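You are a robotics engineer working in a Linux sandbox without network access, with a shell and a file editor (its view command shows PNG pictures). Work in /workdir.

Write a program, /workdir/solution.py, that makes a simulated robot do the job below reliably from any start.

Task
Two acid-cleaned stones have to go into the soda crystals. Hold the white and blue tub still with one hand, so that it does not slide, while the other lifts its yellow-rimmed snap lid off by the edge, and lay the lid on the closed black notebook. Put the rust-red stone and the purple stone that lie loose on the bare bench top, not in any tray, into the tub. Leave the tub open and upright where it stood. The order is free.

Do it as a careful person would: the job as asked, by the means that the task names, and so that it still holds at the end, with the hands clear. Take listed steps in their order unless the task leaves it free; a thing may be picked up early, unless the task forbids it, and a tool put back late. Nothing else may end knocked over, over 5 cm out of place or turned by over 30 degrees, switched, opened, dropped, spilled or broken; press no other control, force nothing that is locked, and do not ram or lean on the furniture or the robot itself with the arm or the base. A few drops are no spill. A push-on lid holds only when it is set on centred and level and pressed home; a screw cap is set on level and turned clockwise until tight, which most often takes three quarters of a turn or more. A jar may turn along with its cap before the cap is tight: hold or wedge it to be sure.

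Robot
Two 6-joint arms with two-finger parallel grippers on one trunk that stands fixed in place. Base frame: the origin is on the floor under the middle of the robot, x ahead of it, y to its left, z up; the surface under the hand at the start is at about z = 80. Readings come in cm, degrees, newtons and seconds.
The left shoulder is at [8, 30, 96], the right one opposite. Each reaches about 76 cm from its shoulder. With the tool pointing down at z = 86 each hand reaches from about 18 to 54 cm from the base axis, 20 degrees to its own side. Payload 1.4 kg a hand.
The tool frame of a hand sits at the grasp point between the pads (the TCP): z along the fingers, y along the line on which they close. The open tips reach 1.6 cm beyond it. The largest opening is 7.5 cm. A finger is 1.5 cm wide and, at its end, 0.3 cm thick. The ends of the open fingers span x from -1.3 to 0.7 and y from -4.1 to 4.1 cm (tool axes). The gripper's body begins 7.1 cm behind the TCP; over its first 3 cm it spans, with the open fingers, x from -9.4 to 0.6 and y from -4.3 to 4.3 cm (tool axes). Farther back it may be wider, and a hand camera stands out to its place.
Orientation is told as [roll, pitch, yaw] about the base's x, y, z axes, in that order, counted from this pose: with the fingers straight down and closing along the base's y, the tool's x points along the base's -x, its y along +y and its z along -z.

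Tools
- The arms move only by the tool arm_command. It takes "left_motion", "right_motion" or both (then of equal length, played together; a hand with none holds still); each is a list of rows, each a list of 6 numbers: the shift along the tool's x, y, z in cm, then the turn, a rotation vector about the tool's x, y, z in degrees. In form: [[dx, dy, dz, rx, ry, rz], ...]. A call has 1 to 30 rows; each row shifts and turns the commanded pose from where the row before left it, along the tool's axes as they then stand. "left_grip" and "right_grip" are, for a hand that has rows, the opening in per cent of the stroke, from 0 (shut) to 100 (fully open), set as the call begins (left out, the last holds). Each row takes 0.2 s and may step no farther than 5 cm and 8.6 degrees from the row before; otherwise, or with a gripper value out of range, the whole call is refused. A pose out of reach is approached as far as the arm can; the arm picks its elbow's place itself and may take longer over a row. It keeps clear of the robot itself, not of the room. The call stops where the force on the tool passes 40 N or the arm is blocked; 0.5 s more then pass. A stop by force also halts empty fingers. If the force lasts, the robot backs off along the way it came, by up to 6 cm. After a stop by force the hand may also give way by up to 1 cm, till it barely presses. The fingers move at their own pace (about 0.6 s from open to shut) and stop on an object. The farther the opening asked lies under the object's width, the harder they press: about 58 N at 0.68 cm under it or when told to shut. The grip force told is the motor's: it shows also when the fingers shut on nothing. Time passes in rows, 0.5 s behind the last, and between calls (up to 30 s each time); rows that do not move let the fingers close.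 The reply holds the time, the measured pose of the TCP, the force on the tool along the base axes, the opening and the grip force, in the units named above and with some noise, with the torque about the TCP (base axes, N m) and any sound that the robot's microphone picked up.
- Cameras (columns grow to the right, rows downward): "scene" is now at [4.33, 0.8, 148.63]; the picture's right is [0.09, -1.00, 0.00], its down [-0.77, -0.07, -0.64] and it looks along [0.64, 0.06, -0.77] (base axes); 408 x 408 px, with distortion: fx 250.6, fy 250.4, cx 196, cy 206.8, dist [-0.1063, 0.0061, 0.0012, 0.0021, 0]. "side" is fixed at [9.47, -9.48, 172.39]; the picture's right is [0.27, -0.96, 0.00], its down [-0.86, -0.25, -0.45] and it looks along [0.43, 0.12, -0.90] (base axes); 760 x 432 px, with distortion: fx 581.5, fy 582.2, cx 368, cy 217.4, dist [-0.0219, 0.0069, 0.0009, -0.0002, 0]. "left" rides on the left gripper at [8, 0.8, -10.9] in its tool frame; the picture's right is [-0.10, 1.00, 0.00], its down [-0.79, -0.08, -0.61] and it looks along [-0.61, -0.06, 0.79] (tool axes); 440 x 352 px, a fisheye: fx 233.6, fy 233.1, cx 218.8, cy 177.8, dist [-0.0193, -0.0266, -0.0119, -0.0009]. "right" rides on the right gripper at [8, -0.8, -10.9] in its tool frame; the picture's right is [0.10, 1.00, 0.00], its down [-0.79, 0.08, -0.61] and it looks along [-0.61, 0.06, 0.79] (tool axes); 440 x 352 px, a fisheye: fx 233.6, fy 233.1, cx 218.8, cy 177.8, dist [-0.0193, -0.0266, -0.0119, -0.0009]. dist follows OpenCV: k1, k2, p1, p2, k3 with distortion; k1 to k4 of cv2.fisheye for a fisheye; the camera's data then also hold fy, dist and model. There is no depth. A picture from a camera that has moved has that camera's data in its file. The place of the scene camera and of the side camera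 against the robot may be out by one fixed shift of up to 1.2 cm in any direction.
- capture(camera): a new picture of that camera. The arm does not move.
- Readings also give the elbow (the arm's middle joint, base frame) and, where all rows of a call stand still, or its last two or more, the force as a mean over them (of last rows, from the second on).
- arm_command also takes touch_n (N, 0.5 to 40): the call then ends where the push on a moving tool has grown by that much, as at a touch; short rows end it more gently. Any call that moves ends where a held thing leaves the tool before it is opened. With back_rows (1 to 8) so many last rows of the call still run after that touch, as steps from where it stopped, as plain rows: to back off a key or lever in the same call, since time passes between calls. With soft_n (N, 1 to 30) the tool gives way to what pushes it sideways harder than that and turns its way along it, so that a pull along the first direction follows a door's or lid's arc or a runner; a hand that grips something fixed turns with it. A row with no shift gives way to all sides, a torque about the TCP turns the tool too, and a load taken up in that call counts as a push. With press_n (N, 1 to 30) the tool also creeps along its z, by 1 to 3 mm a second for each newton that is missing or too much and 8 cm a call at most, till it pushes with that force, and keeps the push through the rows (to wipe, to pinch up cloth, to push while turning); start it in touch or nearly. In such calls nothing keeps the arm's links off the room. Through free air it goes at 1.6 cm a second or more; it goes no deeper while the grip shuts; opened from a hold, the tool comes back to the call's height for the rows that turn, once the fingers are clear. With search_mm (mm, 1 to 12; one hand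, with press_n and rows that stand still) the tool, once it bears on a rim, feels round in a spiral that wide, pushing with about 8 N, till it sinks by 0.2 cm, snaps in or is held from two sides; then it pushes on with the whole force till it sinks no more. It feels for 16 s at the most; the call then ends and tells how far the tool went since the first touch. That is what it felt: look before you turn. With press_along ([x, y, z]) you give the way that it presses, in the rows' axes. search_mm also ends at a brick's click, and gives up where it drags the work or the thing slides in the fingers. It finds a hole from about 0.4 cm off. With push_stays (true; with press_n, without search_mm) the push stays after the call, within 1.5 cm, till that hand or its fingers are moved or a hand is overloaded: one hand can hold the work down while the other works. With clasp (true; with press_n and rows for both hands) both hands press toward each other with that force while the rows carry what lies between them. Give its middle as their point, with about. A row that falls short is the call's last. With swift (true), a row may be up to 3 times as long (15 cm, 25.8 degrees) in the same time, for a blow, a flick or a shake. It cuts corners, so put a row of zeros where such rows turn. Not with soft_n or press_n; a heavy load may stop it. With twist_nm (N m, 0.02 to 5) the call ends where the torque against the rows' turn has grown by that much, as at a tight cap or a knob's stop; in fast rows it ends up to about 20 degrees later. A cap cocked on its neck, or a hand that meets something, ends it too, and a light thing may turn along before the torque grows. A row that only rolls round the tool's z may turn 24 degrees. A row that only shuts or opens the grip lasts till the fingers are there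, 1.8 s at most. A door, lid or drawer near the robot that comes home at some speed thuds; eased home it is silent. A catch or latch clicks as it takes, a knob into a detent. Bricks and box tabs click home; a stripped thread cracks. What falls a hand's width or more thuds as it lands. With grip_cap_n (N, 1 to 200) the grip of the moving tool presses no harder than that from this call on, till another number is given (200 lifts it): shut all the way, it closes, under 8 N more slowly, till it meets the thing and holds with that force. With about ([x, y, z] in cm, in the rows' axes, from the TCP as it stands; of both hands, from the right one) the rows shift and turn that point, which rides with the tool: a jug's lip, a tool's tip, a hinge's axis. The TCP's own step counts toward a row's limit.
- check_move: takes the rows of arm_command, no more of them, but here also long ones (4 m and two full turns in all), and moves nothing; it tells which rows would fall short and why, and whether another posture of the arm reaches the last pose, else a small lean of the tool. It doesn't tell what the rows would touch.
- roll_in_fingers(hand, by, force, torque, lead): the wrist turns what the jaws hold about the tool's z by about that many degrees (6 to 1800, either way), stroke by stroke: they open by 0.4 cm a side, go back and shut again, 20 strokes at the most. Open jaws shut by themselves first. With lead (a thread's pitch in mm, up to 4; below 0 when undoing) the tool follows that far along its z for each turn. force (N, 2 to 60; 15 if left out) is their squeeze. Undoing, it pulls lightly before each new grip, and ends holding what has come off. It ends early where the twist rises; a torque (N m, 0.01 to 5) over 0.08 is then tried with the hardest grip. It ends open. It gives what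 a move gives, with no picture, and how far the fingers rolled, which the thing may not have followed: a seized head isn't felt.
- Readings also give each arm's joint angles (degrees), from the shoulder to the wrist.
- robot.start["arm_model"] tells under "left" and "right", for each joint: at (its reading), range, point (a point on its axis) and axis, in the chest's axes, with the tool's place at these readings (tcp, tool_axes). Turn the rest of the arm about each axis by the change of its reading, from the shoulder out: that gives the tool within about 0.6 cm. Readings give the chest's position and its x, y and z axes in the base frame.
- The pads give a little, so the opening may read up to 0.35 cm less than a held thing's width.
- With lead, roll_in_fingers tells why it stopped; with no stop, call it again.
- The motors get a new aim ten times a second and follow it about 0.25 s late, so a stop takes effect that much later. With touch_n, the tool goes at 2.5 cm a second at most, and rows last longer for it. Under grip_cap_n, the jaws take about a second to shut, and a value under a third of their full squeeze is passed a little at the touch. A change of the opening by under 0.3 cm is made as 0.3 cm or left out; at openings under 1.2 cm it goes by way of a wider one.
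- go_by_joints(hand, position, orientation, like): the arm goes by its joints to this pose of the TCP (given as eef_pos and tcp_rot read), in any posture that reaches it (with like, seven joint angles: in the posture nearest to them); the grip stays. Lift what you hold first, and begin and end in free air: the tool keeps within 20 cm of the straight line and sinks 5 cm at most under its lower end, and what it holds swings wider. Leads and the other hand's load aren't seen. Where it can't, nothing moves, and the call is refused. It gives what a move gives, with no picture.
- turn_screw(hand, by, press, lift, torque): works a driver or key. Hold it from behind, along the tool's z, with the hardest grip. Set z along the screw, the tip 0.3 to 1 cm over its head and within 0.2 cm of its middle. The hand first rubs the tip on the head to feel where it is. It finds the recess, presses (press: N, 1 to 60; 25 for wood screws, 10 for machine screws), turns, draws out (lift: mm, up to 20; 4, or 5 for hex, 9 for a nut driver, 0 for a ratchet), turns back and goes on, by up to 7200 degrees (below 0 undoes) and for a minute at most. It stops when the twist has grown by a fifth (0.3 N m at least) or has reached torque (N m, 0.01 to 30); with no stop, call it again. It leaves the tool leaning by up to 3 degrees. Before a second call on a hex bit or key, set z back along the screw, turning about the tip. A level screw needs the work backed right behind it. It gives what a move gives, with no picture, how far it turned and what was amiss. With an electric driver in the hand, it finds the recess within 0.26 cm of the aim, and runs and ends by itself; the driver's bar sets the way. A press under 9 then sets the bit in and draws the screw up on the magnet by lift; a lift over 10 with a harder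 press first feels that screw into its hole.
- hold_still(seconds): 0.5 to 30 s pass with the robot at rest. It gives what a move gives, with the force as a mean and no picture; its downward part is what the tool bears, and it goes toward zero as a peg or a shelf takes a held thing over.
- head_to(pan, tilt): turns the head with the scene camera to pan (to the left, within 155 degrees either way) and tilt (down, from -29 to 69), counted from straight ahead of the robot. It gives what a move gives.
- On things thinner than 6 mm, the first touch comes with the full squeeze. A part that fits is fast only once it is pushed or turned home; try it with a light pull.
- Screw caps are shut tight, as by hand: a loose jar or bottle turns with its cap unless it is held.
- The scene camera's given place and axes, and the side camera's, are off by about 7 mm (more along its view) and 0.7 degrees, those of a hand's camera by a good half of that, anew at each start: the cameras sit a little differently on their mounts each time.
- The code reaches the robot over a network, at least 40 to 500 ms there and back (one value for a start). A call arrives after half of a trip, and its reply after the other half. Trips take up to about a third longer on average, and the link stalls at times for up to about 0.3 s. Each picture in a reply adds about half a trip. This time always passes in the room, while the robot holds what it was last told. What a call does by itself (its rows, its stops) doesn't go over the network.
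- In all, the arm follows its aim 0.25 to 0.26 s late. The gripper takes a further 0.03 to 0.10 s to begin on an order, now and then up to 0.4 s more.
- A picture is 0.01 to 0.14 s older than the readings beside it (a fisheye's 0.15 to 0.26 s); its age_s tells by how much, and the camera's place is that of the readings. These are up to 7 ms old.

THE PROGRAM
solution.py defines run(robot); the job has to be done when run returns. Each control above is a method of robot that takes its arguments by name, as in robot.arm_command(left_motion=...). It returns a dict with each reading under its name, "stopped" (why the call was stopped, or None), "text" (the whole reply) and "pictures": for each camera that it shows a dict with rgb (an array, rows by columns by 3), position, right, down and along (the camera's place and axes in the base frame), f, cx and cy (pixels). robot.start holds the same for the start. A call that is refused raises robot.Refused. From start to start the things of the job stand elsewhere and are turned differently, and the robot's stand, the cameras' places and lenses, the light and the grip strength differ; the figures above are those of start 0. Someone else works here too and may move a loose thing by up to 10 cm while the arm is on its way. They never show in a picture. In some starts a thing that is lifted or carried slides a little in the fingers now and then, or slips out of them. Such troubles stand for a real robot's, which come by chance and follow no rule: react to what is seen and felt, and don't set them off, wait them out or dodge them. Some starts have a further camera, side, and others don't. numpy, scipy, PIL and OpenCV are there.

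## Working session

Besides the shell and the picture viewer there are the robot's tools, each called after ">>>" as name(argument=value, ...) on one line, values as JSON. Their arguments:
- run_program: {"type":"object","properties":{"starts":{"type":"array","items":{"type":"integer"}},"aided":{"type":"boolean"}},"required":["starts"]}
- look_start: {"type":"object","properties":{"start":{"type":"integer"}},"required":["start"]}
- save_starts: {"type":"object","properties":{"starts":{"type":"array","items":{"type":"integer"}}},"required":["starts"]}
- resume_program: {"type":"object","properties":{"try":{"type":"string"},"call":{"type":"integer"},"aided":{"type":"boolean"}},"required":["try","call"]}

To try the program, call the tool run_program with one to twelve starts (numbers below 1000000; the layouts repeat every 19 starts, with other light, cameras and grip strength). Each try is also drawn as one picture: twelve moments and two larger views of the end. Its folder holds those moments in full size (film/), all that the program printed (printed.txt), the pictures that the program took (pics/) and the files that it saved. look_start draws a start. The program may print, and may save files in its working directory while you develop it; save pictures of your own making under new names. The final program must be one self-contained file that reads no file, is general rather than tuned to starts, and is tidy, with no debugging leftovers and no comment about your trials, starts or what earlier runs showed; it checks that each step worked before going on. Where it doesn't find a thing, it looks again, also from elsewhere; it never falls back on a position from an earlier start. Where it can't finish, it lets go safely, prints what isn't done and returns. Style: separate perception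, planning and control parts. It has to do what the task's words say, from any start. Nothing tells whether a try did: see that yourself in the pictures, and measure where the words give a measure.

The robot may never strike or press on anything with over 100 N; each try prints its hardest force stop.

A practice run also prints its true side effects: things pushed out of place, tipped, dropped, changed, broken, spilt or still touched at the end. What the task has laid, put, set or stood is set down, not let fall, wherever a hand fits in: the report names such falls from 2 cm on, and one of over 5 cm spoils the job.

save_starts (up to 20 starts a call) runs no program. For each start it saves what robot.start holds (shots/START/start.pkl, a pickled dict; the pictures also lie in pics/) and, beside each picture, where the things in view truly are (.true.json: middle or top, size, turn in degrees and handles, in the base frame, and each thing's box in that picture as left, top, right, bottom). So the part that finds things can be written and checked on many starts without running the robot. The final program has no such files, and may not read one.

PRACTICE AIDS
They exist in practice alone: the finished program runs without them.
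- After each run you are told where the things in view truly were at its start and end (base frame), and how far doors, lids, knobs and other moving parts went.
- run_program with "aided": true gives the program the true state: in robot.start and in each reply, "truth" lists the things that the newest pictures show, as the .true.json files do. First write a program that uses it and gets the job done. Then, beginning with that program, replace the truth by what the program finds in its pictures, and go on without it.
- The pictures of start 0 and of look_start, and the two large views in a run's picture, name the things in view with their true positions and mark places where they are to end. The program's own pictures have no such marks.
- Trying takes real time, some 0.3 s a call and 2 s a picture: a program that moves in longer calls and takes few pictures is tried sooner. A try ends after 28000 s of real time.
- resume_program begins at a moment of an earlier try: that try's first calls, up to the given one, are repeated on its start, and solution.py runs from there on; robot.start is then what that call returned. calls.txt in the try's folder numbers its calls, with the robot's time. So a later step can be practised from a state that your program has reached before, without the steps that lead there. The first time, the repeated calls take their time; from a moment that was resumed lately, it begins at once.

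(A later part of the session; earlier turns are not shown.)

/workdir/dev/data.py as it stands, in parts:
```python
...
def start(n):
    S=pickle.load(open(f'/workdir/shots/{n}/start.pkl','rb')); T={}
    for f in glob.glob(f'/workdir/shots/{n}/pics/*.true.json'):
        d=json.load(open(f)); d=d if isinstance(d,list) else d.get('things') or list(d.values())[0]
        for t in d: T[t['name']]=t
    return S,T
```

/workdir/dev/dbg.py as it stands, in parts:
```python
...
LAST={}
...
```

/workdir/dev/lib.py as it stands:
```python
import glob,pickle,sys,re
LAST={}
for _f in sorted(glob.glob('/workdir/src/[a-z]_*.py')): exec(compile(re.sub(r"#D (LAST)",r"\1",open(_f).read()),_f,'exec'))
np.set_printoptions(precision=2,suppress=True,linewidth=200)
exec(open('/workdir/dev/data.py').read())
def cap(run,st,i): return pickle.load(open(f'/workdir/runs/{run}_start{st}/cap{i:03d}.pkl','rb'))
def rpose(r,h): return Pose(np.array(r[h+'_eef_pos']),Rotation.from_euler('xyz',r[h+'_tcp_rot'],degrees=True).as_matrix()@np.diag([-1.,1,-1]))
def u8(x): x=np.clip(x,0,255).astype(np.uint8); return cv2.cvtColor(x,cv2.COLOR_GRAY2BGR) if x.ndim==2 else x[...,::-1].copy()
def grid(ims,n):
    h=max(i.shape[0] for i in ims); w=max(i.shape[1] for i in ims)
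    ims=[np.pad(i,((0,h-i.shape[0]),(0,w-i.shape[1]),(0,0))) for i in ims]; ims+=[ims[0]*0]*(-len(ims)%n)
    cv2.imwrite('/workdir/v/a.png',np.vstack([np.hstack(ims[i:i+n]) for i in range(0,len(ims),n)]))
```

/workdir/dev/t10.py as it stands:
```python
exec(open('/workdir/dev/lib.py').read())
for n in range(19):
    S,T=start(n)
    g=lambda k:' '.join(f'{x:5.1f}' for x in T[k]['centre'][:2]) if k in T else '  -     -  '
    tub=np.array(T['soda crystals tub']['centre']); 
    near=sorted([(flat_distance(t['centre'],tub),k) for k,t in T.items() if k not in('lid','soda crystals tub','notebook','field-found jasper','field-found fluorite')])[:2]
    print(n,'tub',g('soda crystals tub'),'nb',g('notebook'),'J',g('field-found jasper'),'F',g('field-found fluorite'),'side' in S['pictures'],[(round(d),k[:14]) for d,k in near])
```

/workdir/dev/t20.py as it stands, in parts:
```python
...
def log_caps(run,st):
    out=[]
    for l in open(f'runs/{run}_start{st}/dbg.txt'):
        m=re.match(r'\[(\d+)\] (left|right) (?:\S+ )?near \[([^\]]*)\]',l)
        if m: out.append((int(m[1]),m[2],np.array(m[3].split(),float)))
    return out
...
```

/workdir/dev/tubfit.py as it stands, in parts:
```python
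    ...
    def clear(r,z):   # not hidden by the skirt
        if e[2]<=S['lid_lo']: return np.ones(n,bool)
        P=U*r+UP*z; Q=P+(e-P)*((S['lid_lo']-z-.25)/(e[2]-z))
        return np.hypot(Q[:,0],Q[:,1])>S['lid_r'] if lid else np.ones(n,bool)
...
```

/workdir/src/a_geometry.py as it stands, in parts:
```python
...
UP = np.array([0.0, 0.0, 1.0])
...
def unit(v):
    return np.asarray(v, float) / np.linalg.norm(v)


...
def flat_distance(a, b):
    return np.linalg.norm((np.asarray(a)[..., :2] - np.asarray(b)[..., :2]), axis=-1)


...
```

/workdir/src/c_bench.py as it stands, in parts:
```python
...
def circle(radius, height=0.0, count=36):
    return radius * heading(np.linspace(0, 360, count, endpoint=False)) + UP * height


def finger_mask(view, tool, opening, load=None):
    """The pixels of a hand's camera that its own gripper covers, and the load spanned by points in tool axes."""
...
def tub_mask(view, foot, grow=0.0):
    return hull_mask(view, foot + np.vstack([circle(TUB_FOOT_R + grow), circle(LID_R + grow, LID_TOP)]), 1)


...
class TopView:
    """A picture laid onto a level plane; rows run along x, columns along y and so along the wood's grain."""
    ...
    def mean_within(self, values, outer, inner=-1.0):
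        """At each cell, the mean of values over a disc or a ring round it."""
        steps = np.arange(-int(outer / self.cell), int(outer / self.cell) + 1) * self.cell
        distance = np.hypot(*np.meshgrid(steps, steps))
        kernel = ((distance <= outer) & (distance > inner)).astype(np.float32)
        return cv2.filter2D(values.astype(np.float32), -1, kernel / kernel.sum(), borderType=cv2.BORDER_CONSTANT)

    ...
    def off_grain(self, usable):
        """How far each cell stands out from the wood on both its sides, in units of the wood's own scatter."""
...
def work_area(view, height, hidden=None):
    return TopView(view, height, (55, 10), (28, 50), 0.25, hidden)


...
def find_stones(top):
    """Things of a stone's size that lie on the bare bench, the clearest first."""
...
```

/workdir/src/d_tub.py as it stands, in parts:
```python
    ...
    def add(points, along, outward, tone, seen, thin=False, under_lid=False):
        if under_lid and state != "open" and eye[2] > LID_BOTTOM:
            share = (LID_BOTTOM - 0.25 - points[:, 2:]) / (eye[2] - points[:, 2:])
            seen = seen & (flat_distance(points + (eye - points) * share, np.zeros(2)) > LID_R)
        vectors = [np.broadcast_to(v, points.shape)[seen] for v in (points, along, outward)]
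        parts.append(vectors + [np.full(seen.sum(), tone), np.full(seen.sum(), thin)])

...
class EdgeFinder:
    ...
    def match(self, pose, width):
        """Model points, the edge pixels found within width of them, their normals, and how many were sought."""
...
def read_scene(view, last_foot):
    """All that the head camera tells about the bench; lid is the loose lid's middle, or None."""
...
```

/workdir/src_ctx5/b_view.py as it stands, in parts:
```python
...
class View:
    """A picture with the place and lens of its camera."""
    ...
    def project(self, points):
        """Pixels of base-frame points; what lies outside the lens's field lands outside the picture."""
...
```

View /workdir/v/b.png

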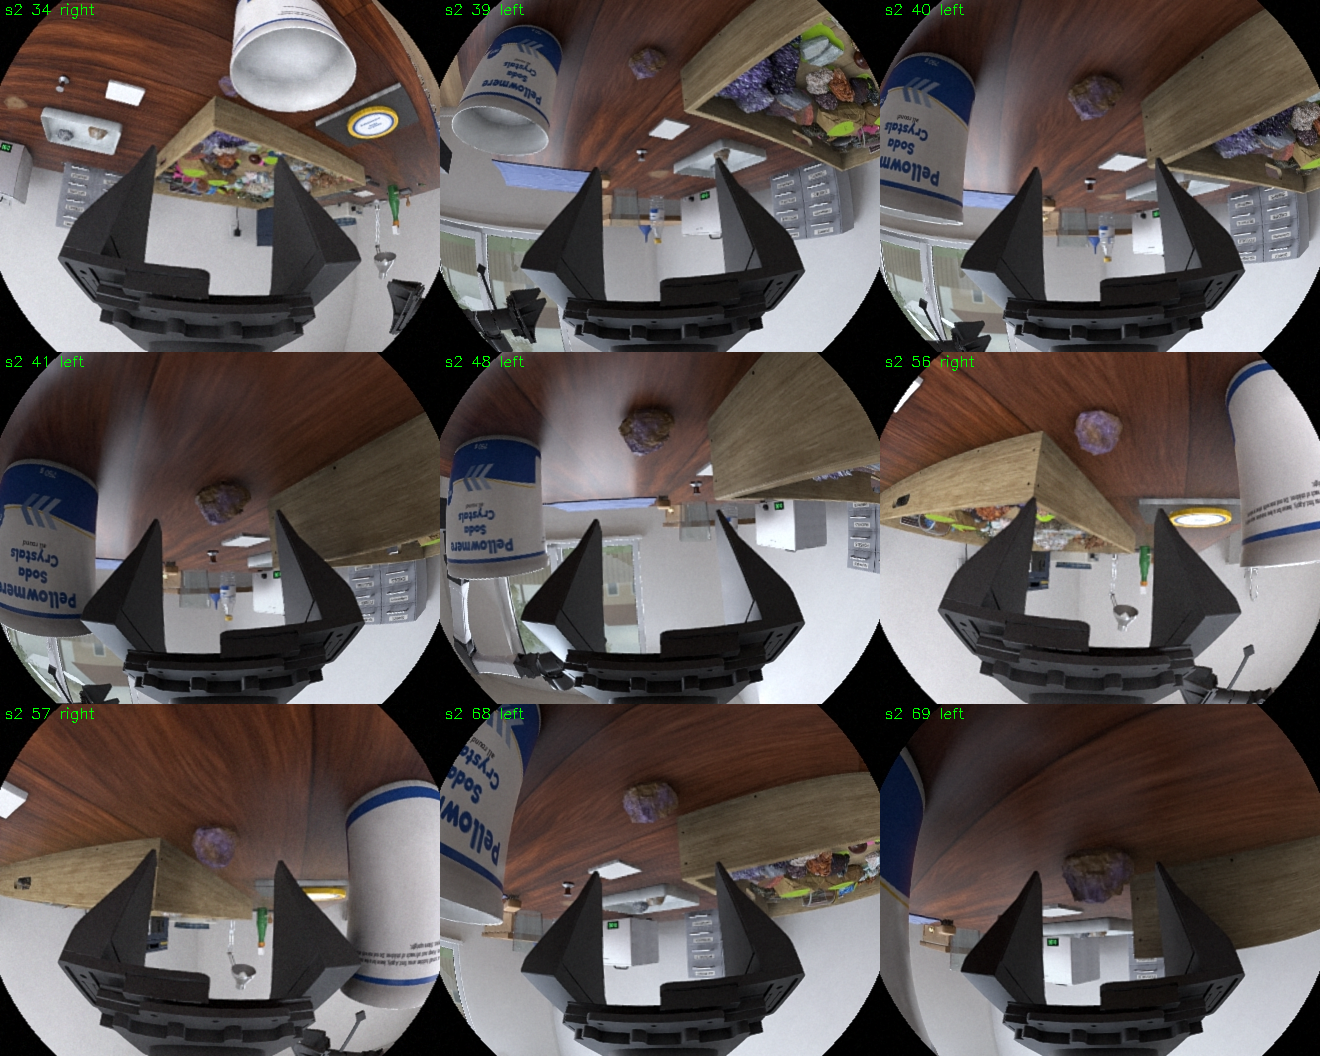

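View /workdir/v/a.png

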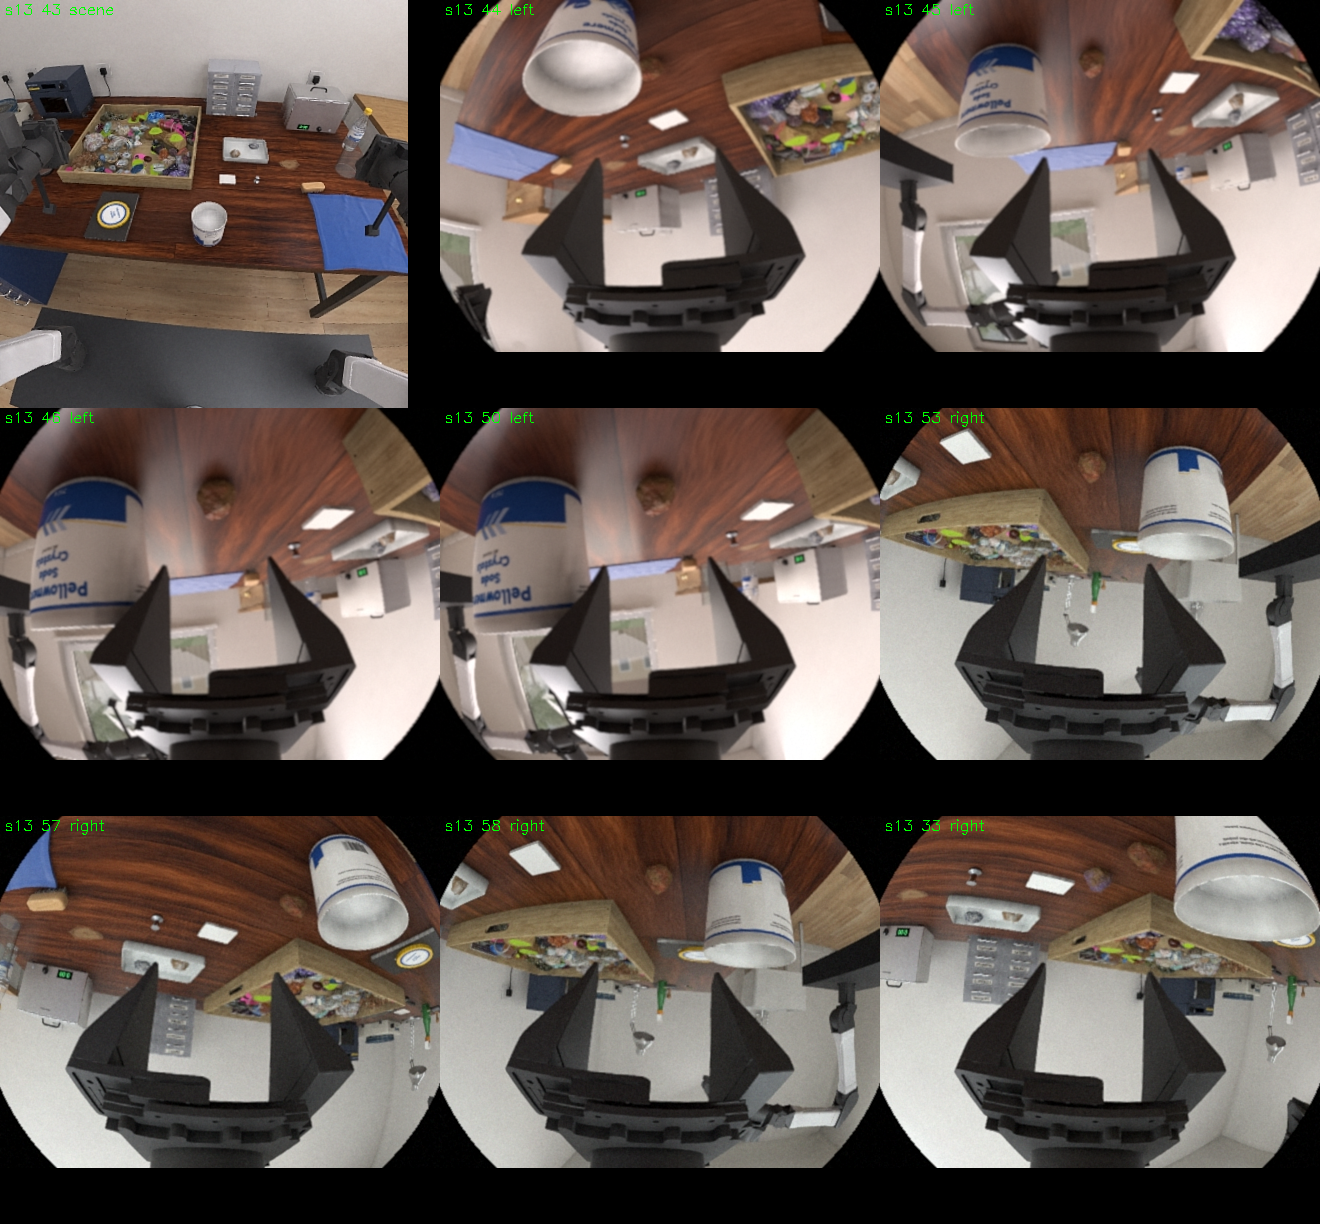

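```bash
cd /workdir && cat dev/t20.py; cat > dev/t30.py <<'EOF'
# intermediate maps of find_stones: t30.py run:start:i ...
exec(open('/workdir/dev/t20.py').read().split("def feats")[0])
ims=[]
for a in sys.argv[1:]:
    run,st,i=a.split(':'); i=int(i); side,near=next((s,n) for k,s,n in log_caps(run,st) if k==i)
    C=cap(run,st,i); P=rpose(C['r'],side); v=View(C['pic']); LAST.clear()
    top=TopView(v,81.4,near,(12.5,15.5),.15,finger_mask(v,P,C['r'][side+'_gripper_width']))
    labels, _ = ndimage.label(top.mean_within(top.foreign, 0.5) > 0.85)
    large = np.bincount(labels.ravel())[labels] * top.cell ** 2 > 22
    other = (labels > 0) & (large | (top.light > top.wood_light + 1.0))
    usable = top.valid & (top.mean_within(other, 1.2) < 0.01)
    og=top.off_grain(usable)
    stony = np.clip((og - 2.2) / 2.5, 0, 1) * usable
    score = top.mean_within(stony, 1.5) - 1.5 * top.mean_within(stony, 4.2, 3.2)
    ims+=[u8(top.rgb*1.5),u8(np.dstack([top.foreign*255.,usable*128.,other*255.])),u8(og*40),u8(score*255),u8((top.green+1)*300),u8((top.blue+.6)*400)]
    print(a,[(s.kind,s.place[:2],round(float(s.score),2)) for s in find_stones(top)])
grid(ims,6)
EOF
python3 dev/t30.py 043:13:53 043:13:58 043:13:46 043:13:50 043:2:48 043:2:40 043:2:56
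```

```text
# candidates and their features, on scene starts and on hand views
exec(open('/workdir/dev/lib.py').read())
from multiprocessing import Pool
def log_caps(run,st):
    out=[]
    for l in open(f'runs/{run}_start{st}/dbg.txt'):
        m=re.match(r'\[(\d+)\] (left|right) (?:\S+ )?near \[([^\]]*)\]',l)
        if m: out.append((int(m[1]),m[2],np.array(m[3].split(),float)))
    return out
def feats(top,place):
    d=flat_distance(top.points,place); rgb=cv2.GaussianBlur(top.rgb,(0,0),.3/top.cell)
    ring=top.wood&(d>3)&(d<6); core=top.valid&(d<1.8)
    if ring.sum()<20: return None
    wood=np.median(rgb[ring],0); w=unit(wood-wood.mean()); n=unit(np.cross([1,1,1],w))
    m=rgb.mean(-1)+4; tint=rgb@n/m; sat=rgb@w/m; li=np.log(m/wood.mean())
    return np.r_[np.percentile(tint[core],[15,50,85]),np.percentile(sat[core],[15,50])/np.median(sat[ring]),np.percentile(li[core],[50,95]),np.percentile(tint[ring],[10,90])]
def one(job):
    LAST.clear()
    if job[0]=='s':
        S,T=start(job[1]); v=View(S['pictures']['scene']); 
        try: sc=read_scene(v,None)
        except Trouble as e: print(job,e); return []
        off=sc.foot-np.array(T['soda crystals tub']['centre']); off[2]=0
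        top=work_area(v,81.4,tub_mask(v,sc.foot,.2)); T=list(T.values()); rad=4
    else:
        _,run,st,i,side,near=job; C=cap(run,st,i); P=rpose(C['r'],side); v=View(C['pic']); hid=finger_mask(v,P,C['r'][side+'_gripper_width'])
        top=TopView(v,81.4,near,(12,15),.15,hid); find_stones(top); T=C['truth']; off=0; rad=4.5
    T={t['name'][12]:np.array(t['centre'])+off for t in T if t['name'].startswith('field-found')}
    out=[]
    for place,val,area,t in LAST.get('tones',[]):
        lab=next((k for k,c in T.items() if flat_distance(c,place)<rad),'-'); f=feats(top,place)
        if f is not None: out.append((job[:4],lab,place[:2],val,area,f))
    return out
if __name__=='__main__':
    jobs=[('s',n) for n in range(59)]
    for d in sorted(glob.glob('runs/03[5-9]_start*')+glob.glob('runs/0[4-9]?_start*')):
        run,st=re.match(r'runs/(\d+)_start(\d+)',d).groups(); seen=set()
        for i,side,near in log_caps(run,st):
            key=(side,tuple(np.round(rpose(cap(run,st,i)['r'],side).p/4)))
            if key not in seen: seen.add(key); jobs.append(('h',run,st,i,side,near))
    R=sum(Pool(4).map(one,jobs),[]); pickle.dump(R,open('v/feat.pkl','wb'))
    for cam in 'sh':
        for lab in 'jf-':
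            X=np.array([np.r_[r[3],r[4],r[5]] for r in R if r[0][0]==cam and r[1]==lab]); print(cam,lab,len(X),' score area t15 t50 t85 s15 s50 l50 l95 r10 r90')
            for q in (0,5,50,95,100): print('   ',q,np.percentile(X,q,axis=0))
043:13:53 [(None, array([54.95, -7.28]), 0.62)]
043:13:58 [(None, array([54.96, -8.47]), 0.69), (None, array([54.33, -3.68]), 0.56)]
043:13:46 [(None, array([58.27,  0.77]), 0.92), (None, array([70.6 ,  1.27]), 0.86), ('rust-red stone', array([67.93,  8.75]), 0.79), (None, array([58.18,  6.96]), 0.68)]
043:13:50 [(None, array([70.43,  1.57]), 0.83), (None, array([58.28,  0.15]), 0.82), (None, array([58.14,  7.08]), 0.72), (None, array([68.12,  8.54]), 0.71), (None, array([53.35,  7.59]), 0.57)]
043:2:48 []
043:2:40 [('purple stone', array([58.7 , -0.45]), 0.81)]
043:2:56 [('purple stone', array([58.58,  3.09]), 0.95), (None, array([58.42, -2.82]), 0.81), (None, array([68.23, -4.96]), 0.59)]
```

View /workdir/v/a.png

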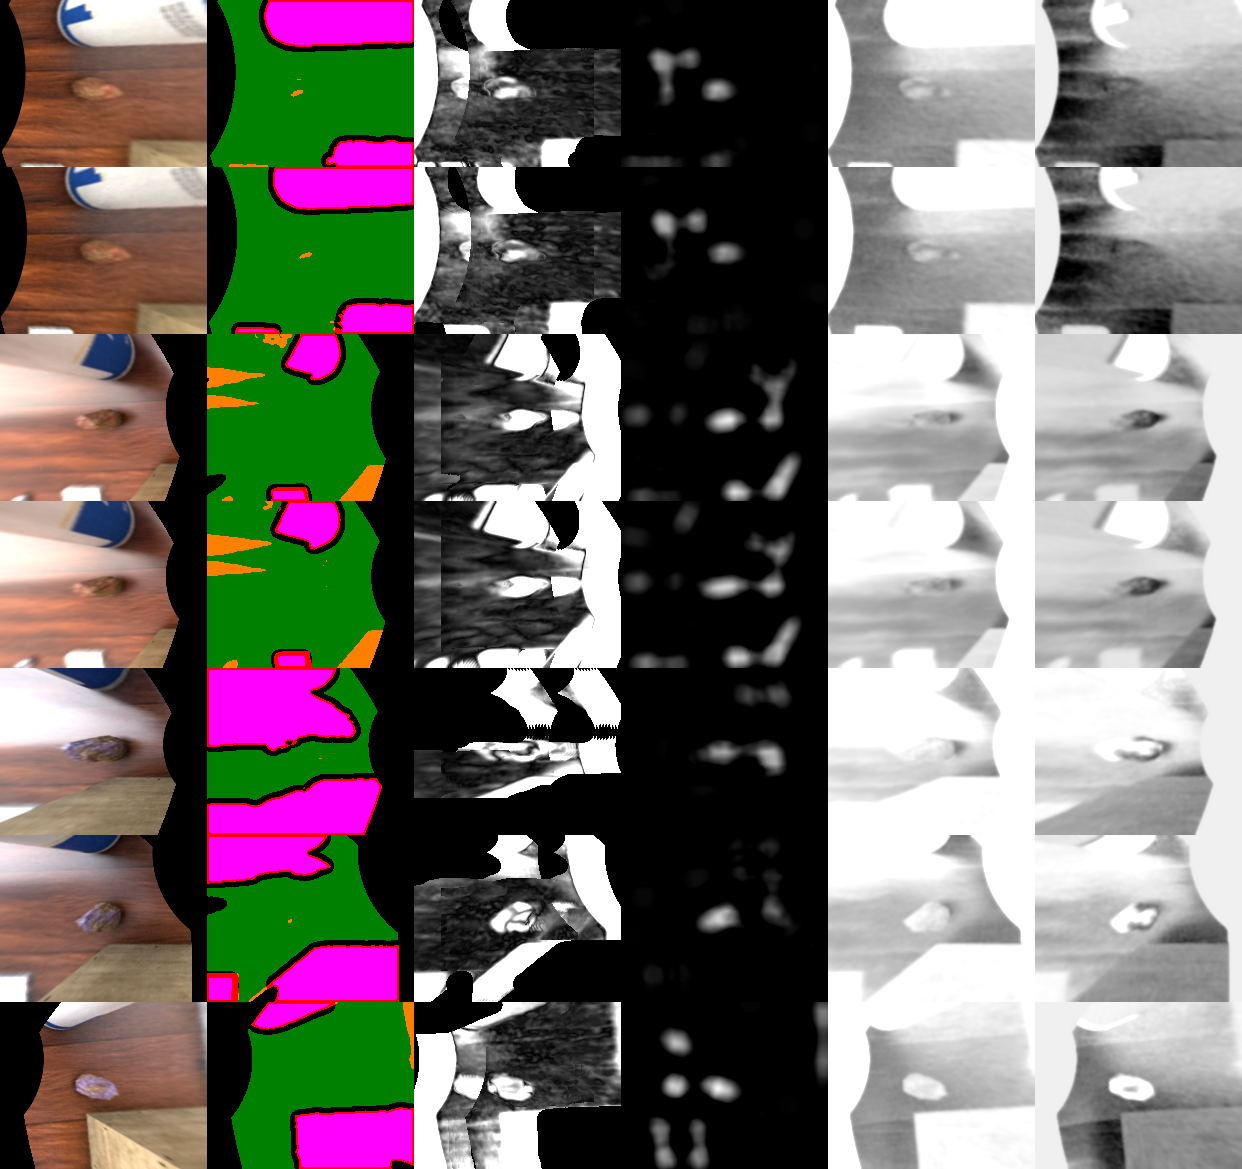

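```bash
cd /workdir && cat dev/data.py; python3 dev/t10.py; cat > dev/t31.py <<'EOF'
exec(open('/workdir/dev/lib.py').read())
ims=[]
for n in map(int,sys.argv[1:]):
    S,T=start(n); v=View(S['pictures']['scene']); sc=read_scene(v,None)
    top=work_area(v,81.4,tub_mask(v,sc.foot,.2)); im=u8(top.rgb*1.3)
    front = top.points[np.argmax(top.wood.sum(1) > 0.5 * top.valid.sum(1)), 0, 0]
    solid = ndimage.binary_opening(top.mean_within(top.foreign & (top.points[..., 0] > front + 1.5), 0.8) > 0.5, iterations=2)
    labels,k=ndimage.label(solid)
    for l in range(1,k+1):
        m=labels==l
        if m.sum()*top.cell**2>120:
            box=cv2.boxPoints(cv2.minAreaRect(np.argwhere(m)[:,::-1].astype(np.float32))); cv2.polylines(im,[box.astype(np.int32)],True,(0,255,0),1)
    for c in sc.clutter:
        p=((c[:2]-top.points[0,0,:2])/top.cell).astype(int); cv2.circle(im,(int(p[1]),int(p[0])),0,(255,255,0) if c[3]>5 else (255,0,255),-1)
    cv2.putText(im,str(n),(4,14),0,.5,(0,255,0),1); ims.append(im)
grid(ims,3)
EOF
python3 dev/t31.py 2 13 21 32 40 51 16 11 1 6 3 4
```

```text
import json,glob,pickle
def start(n):
    S=pickle.load(open(f'/workdir/shots/{n}/start.pkl','rb')); T={}
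    for f in glob.glob(f'/workdir/shots/{n}/pics/*.true.json'):
        d=json.load(open(f)); d=d if isinstance(d,list) else d.get('things') or list(d.values())[0]
        for t in d: T[t['name']]=t
    return S,T
0 tub  44.2  16.5 nb  47.0  40.0 J  51.2   4.4 F  54.9  -4.7 True [(22, 'big amethyst c'), (25, 'bismuth crysta')]
1 tub  63.1  11.7 nb  57.0  40.0 J  53.4  -0.3 F  66.5 -15.5 True [(14, 'big amethyst c'), (20, 'bismuth crysta')]
2 tub  42.9  -0.4 nb  47.0  30.0 J  56.8 -21.0 F  57.6   2.6 True [(29, 'bismuth crysta'), (30, 'green bismuth ')]
3 tub  43.7  14.2 nb  52.0  35.0 J  49.1  -1.0 F  67.0  -2.7 True [(28, 'big amethyst c'), (29, 'bismuth crysta')]
4 tub  53.0  16.8 nb  47.0  35.0 J  43.3  -9.4 F  64.4  -7.5 True [(13, 'small bismuth '), (15, 'bismuth crysta')]
5 tub  50.1  11.1 nb  52.0  35.0 J  56.7  -3.5 F  64.0 -15.4 True [(21, 'big amethyst c'), (22, 'small bismuth ')]
6 tub  64.0  15.7 nb  57.0  35.0 J  58.4   1.6 F  68.9 -12.8 True [(12, 'small bismuth '), (13, 'big amethyst c')]
7 tub  39.9   8.7 nb  47.0  40.0 J  39.1  -8.9 F  46.1  -4.0 True [(28, 'big amethyst c'), (32, 'bismuth crysta')]
8 tub  49.1   3.1 nb  52.0  35.0 J  47.5 -15.0 F  68.7 -11.7 True [(24, 'big amethyst c'), (27, 'small bismuth ')]
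9 tub  45.1  21.9 nb  52.0  40.0 J  54.9   7.0 F  62.6 -11.4 True [(25, 'small bismuth '), (26, 'big amethyst c')]
10 tub  50.5  13.0 nb  52.0  30.0 J  55.6 -19.7 F  54.9  -7.2 True [(20, 'small bismuth '), (21, 'big amethyst c')]
11 tub  43.7  12.3 nb  52.0  40.0 J  48.4  -4.9 F  61.6   9.1 True [(28, 'big amethyst c'), (29, 'small bismuth ')]
12 tub  44.1  16.7 nb  47.0  35.0 J  37.5  -9.1 F  52.9  -5.7 True [(21, 'small bismuth '), (23, 'bismuth crysta')]
13 tub  46.9  -0.1 nb  52.0  35.0 J  58.6  -0.6 F  67.3  -2.0 True [(27, 'big amethyst c'), (31, 'small bismuth ')]
14 tub  43.0  12.3 nb  52.0  35.0 J  56.7 -13.6 F  55.1  -1.2 True [(28, 'big amethyst c'), (33, 'long dark amet')]
15 tub  55.7   6.6 nb  52.0  30.0 J  58.2  -5.6 F  62.9 -13.7 True [(17, 'small bismuth '), (20, 'green bismuth ')]
16 tub  43.9   0.2 nb  47.0  30.0 J  48.9 -12.2 F  62.3  -3.4 True [(26, 'small bismuth '), (28, 'bismuth crysta')]
17 tub  42.3  13.0 nb  52.0  35.0 J  46.5 -10.2 F  64.1 -12.4 True [(29, 'big amethyst c'), (31, 'bismuth crysta')]
18 tub  56.3  14.1 nb  52.0  40.0 J  54.2   0.4 F  62.7  -3.9 True [(15, 'big amethyst c'), (18, 'small bismuth ')]
```

View /workdir/v/a.png

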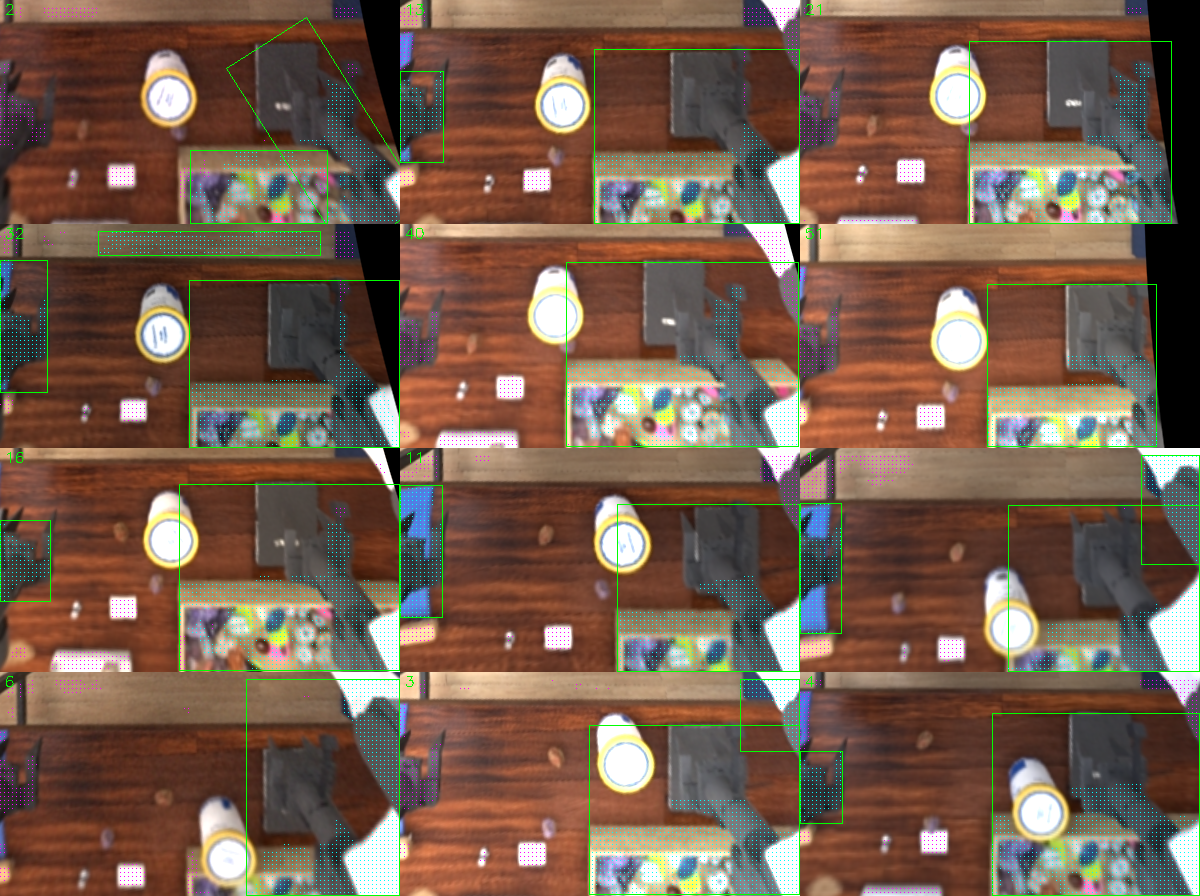

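```bash
cd /workdir && cat > dev/t32.py <<'EOF'
exec(open('/workdir/dev/lib.py').read())
from multiprocessing import Pool
S,T=start(2); print([(k,v['centre'],v.get('size')) for k,v in T.items() if 'tray' in k or 'box' in k])
def one(n):
    S,T=start(n); v=View(S['pictures']['scene']); sc=read_scene(v,None)
    off=sc.foot-np.array(T['soda crystals tub']['centre']); off[2]=0
    top=work_area(v,81.4,tub_mask(v,sc.foot,.5))
    t=max((t for k,t in T.items() if 'tray' in k),key=lambda t:max(t['size'][:2])); c=np.array(t['centre'])+off
    hx,hy=sorted(t['size'][:2]); P=top.points
    x0=c[0]-hx/2; y0=c[1]-hy/2
    wall=top.valid&(P[...,0]>x0+.7)&(P[...,0]<x0+3)&(P[...,1]>y0+1)&(P[...,1]<y0+22)
    wood=top.valid&(P[...,0]>42)&(P[...,0]<x0-2)&(P[...,1]>-25)&(P[...,1]<18)
    red=top.valid&(top.green<-.25)
    F=np.dstack([top.light,top.green,top.blue]); m=np.median(F[red],0)
    if wall.sum()<20: return None
    return n,m,np.percentile(F[wall]-m,[10,50,90],axis=0),np.percentile(F[wood]-m,[2,98],axis=0),top.foreign[wall].mean(),top.foreign[wood].mean()
R=[r for r in Pool(4).map(one,range(59)) if r]
for r in R:
    if r[4]<.95 or r[0]<6: print(r[0],r[1],'wall',r[2][0],r[2][1],'wood98',r[3][1],round(r[4],2),round(r[5],3))
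print('median wood',np.percentile([r[1] for r in R],[0,50,100],axis=0))
print('wall p10',np.percentile([r[2][0] for r in R],[0,50,100],axis=0))
print('wood p98',np.percentile([r[3][1] for r in R],[0,50,100],axis=0))
EOF
python3 dev/t32.py
```

```text
[]multiprocessing.pool.RemoteTraceback: 
"""
Traceback (most recent call last):
  File "/workdir/dev/t32.py", line 8, in one
    t=max((t for k,t in T.items() if 'tray' in k),key=lambda t:max(t['size'][:2])); c=np.array(t['centre'])+off
ValueError: max() iterable argument is empty
"""

The above exception was the direct cause of the following exception:

Traceback (most recent call last):
  File "/workdir/dev/t32.py", line 17, in <module>
    R=[r for r in Pool(4).map(one,range(59)) if r]
                  ~~~~~~~~~~~^^^^^^^^^^^^^^^
ValueError: max() iterable argument is empty
```

```bash
cd /workdir && cat > dev/t32.py <<'EOF'
exec(open('/workdir/dev/lib.py').read())
from multiprocessing import Pool
def one(n):
    S,T=start(n); v=View(S['pictures']['scene']); sc=read_scene(v,None)
    top=work_area(v,81.4,tub_mask(v,sc.foot,.5)); P=top.points
    red=top.valid&(top.green<-.25)
    F=np.dstack([top.light,top.green,top.blue,top.green-top.blue]); m=np.median(F[red],0); G=F-m
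    m1=ndimage.binary_opening(top.valid&(G[...,3]>.2)&(G[...,0]>.25)&(P[...,0]>58)&(P[...,0]<78)&(P[...,1]>-3)&(P[...,1]<30),iterations=3)
    l,k=ndimage.label(m1)
    if not k: return None
    wall=l==1+np.bincount(l.ravel())[1:].argmax(); x0=np.percentile(P[wall][:,0],2); y0=np.percentile(P[wall][:,1],2)
    wall=top.valid&(P[...,0]>x0+.5)&(P[...,0]<x0+3)&(P[...,1]>y0+.5)&(P[...,1]<y0+15)
    wood=top.valid&(P[...,0]>42)&(P[...,0]<x0-2)&(P[...,1]>-25)&(P[...,1]<18)
    if wall.sum()<20: return None
    return n,m,np.percentile(G[wall],[10,50,90],axis=0),np.percentile(G[wood],[2,98],axis=0),top.foreign[wall].mean(),top.foreign[wood].mean(),(x0,y0)
R=[r for r in Pool(4).map(one,range(59)) if r]
for r in R:
    if r[4]<.95: print(r[0],r[1],'wall',r[2][0],r[2][1],'wood98',r[3][1],round(r[4],2),round(r[5],3),np.array(r[6]))
print(len(R),'median wood',np.percentile([r[1] for r in R],[0,50,100],axis=0))
print('wall p10',np.percentile([r[2][0] for r in R],[0,10,50,100],axis=0))
print('wood p98',np.percentile([r[3][1] for r in R],[0,50,90,100],axis=0))
EOF
python3 dev/t32.py
```

```text
multiprocessing.pool.RemoteTraceback: 
"""
Traceback (most recent call last):
  File "/workdir/dev/t32.py", line 4, in one
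    S,T=start(n); v=View(S['pictures']['scene']); sc=read_scene(v,None)
                                                     ~~~~~~~~~~^^^^^^^^
  File "/workdir/src/d_tub.py", line 186, in read_scene
    raise Trouble("the notebook isn't seen")
Trouble: the notebook isn't seen
"""

The above exception was the direct cause of the following exception:

Traceback (most recent call last):
  File "/workdir/dev/t32.py", line 16, in <module>
    R=[r for r in Pool(4).map(one,range(59)) if r]
                  ~~~~~~~~~~~^^^^^^^^^^^^^^^
Trouble: the notebook isn't seen
```

```bash
cd /workdir && sed -i 's/sc=read_scene(v,None)/foot=find_standing_tub(v,None)[0]/; s/sc.foot/foot/' dev/t32.py && python3 dev/t32.py
```

```text
2 [ 3.81 -0.61 -0.3  -0.28] wall [0.58 0.37 0.02 0.29] [0.64 0.38 0.04 0.31] wood98 [0.29 0.13 0.18 0.08] 0.11 0.0 [63.75  4.75]
6 [ 3.84 -0.57 -0.32 -0.23] wall [ 0.17  0.35 -0.    0.18] [0.55 0.37 0.02 0.32] wood98 [0.3  0.14 0.19 0.1 ] 0.9 0.0 [71.25 25.75]
25 [ 3.94 -0.56 -0.26 -0.29] wall [0.56 0.33 0.   0.3 ] [0.62 0.36 0.01 0.34] wood98 [0.32 0.15 0.2  0.09] 0.39 0.0 [72.25  8.  ]
41 [ 4.21 -0.6  -0.31 -0.26] wall [0.47 0.34 0.   0.31] [0.53 0.35 0.01 0.32] wood98 [0.21 0.15 0.19 0.07] 0.82 0.0 [63.75  9.  ]
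59 median wood [[ 3.64 -0.65 -0.4  -0.29]
 [ 3.98 -0.54 -0.32 -0.21]
 [ 4.28 -0.45 -0.25 -0.16]]
wall p10 [[ 0.17  0.33 -0.45  0.18]
 [ 0.46  0.35 -0.01  0.29]
 [ 0.52  0.36  0.02  0.31]
 [ 0.75  0.49  0.06  0.34]]
wood p98 [[0.21 0.13 0.17 0.07]
 [0.33 0.19 0.22 0.09]
 [0.42 0.22 0.25 0.11]
 [0.62 0.36 0.28 0.24]]
```

```bash
cd /workdir && cat > dev/t33.py <<'EOF'
# evaluation of the hand-view stone finder against the true boxes
exec(open('/workdir/dev/t20.py').read().split("def feats")[0])
def one(job):
    run,st,i,side,near=job; C=cap(run,st,i); P=rpose(C['r'],side); v=View(C['pic']); hid=finger_mask(v,P,C['r'][side+'_gripper_width'])
    reach=15 if near[2]<80.5 else 5.5
    S=stones_round(v,hid,near,reach) if 'stones_round' in globals() else [s for s in find_stones(TopView(v,81.4,near,(reach+7,reach+10),.15,hid)) if flat_distance(s.place,near)<reach]
    out=[]; used=set()
    for t in C['truth'] or []:
        if t['name'].startswith('field-found') and t['centre'][2]<81.6 and flat_distance(t['centre'],near)<reach-1:
            b=t.get('box') or t.get('boxes',{}).get(side)
            kind='rust-red stone' if 'jasper' in t['name'] else 'purple stone'
            px=np.array([(b[0]+b[2])/2,(b[1]+b[3])/2]); w=b[2]-b[0]
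            fit=least_squares(lambda p:v.project(np.r_[p,81.4])-px,t['centre'][:2]).x
            k=min(range(len(S)),key=lambda k:flat_distance(S[k].place,fit),default=None)
            if k is None or flat_distance(S[k].place,fit)>2.5: out.append(('miss',job[:3],kind,reach,None)); continue
            used.add(k); u=unit(np.r_[fit-v.p[:2],0]); e=S[k].place-np.r_[fit,81.4]
            out.append(('ok' if S[k].kind==kind else 'nokind' if S[k].kind is None else 'wrong',job[:3],kind,reach,(e@u,e@np.cross(UP,u),S[k].score)))
    for k,s in enumerate(S):
        if k not in used and not any(t['name'].startswith('field-found') and flat_distance(t['centre'],s.place)<4 for t in C['truth'] or []): out.append(('false' if s.kind else 'falsenone',job[:3],s.kind,reach,(*s.place[:2],s.score)))
    return out
jobs=[]
for d in sorted(glob.glob('runs/03[5-9]_start*')+glob.glob('runs/0[4-9]?_start*')):
    run,st=re.match(r'runs/(\d+)_start(\d+)',d).groups(); seen=set()
    try: caps=log_caps(run,st)
    except FileNotFoundError: continue
    for i,side,near in caps:
        C=cap(run,st,i)
        if not C['truth']: continue
        key=(side,tuple(np.round(rpose(C['r'],side).p/3)))
        if key not in seen: seen.add(key); jobs.append((run,st,i,side,near))
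if __name__=='__main__':
    R=sum(Pool(4).map(one,jobs),[])
    from collections import Counter
    print(len(jobs),Counter((r[0],r[3]) for r in R))
    for r in R:
        if r[0] in('miss','wrong','false','nokind') or r[0]=='ok' and np.hypot(*r[4][:2])>.8: print(r[0],':'.join(map(str,r[1])),r[2],r[3],np.array(r[4]))
    E=np.array([r[4] for r in R if r[0] in('ok','nokind')]); print('mean',E.mean(0),'sd',E.std(0),'score p5',np.percentile(E[:,2],5))
EOF
python3 - <<'EOF'
exec(open('/workdir/dev/lib.py').read())
C=cap('043','13',45); print([t for t in C['truth'] if 'jasper' in t['name']])
EOF
```

```text
[{'name': 'field-found jasper', 'centre': [58.6, -0.6, 81.4], 'size': [4.8, 3.5, 2.8], 'yaw': 86.0, 'tilt': 0, 'foot_top_z': [80.0, 82.8]}]
```

```bash
cd /workdir && python3 - <<'EOF'
s=open('dev/t33.py').read()
a=s.index("            b=t.get('box')"); b=s.index("            kind=")
s=s[:a]+s[b:]
a=s.index("            px=np.array"); b=s.index("            k=min(range")
s=s[:a]+"            fit=np.array(t['centre'][:2])\n"+s[b:]
s=s.replace("fit)>2.5","fit)>3.3").replace(" or r[0]=='ok' and np.hypot(*r[4][:2])>.8","")
open('dev/t33.py','w').write(s)
EOF
time python3 dev/t33.py
```

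```text
94 Counter({('ok', 5.5): 53, ('ok', 15): 8, ('miss', 5.5): 7, ('falsenone', 15): 7, ('nokind', 5.5): 4, ('miss', 15): 3, ('false', 5.5): 2, ('falsenone', 5.5): 2})
miss 035:6:157 rust-red stone 5.5 None
false 035:6:157 rust-red stone 5.5 [63.13  0.04  0.73]
miss 035:6:162 rust-red stone 5.5 None
false 038:13:29 rust-red stone 5.5 [68.1   3.36  0.7 ]
miss 038:13:39 rust-red stone 15 None
miss 038:13:42 rust-red stone 5.5 None
nokind 038:13:47 rust-red stone 5.5 [-1.49 -0.56  0.97]
miss 038:13:49 rust-red stone 15 None
miss 038:6:63 rust-red stone 5.5 None
miss 038:6:89 purple stone 5.5 None
nokind 043:13:45 rust-red stone 5.5 [-1.31 -0.5   0.97]
nokind 043:13:46 rust-red stone 5.5 [-1.4  -0.12  0.92]
miss 043:13:53 rust-red stone 5.5 None
nokind 043:13:71 rust-red stone 5.5 [-1.48 -0.42  0.97]
miss 043:2:34 purple stone 15 None
miss 043:2:48 purple stone 5.5 None
mean [ 0.65 -0.21  0.9 ] sd [1.3  0.57 0.09] score p5 0.7393748879432678
real	0m6.359s
user	0m8.947s
sys	0m0.635s
```

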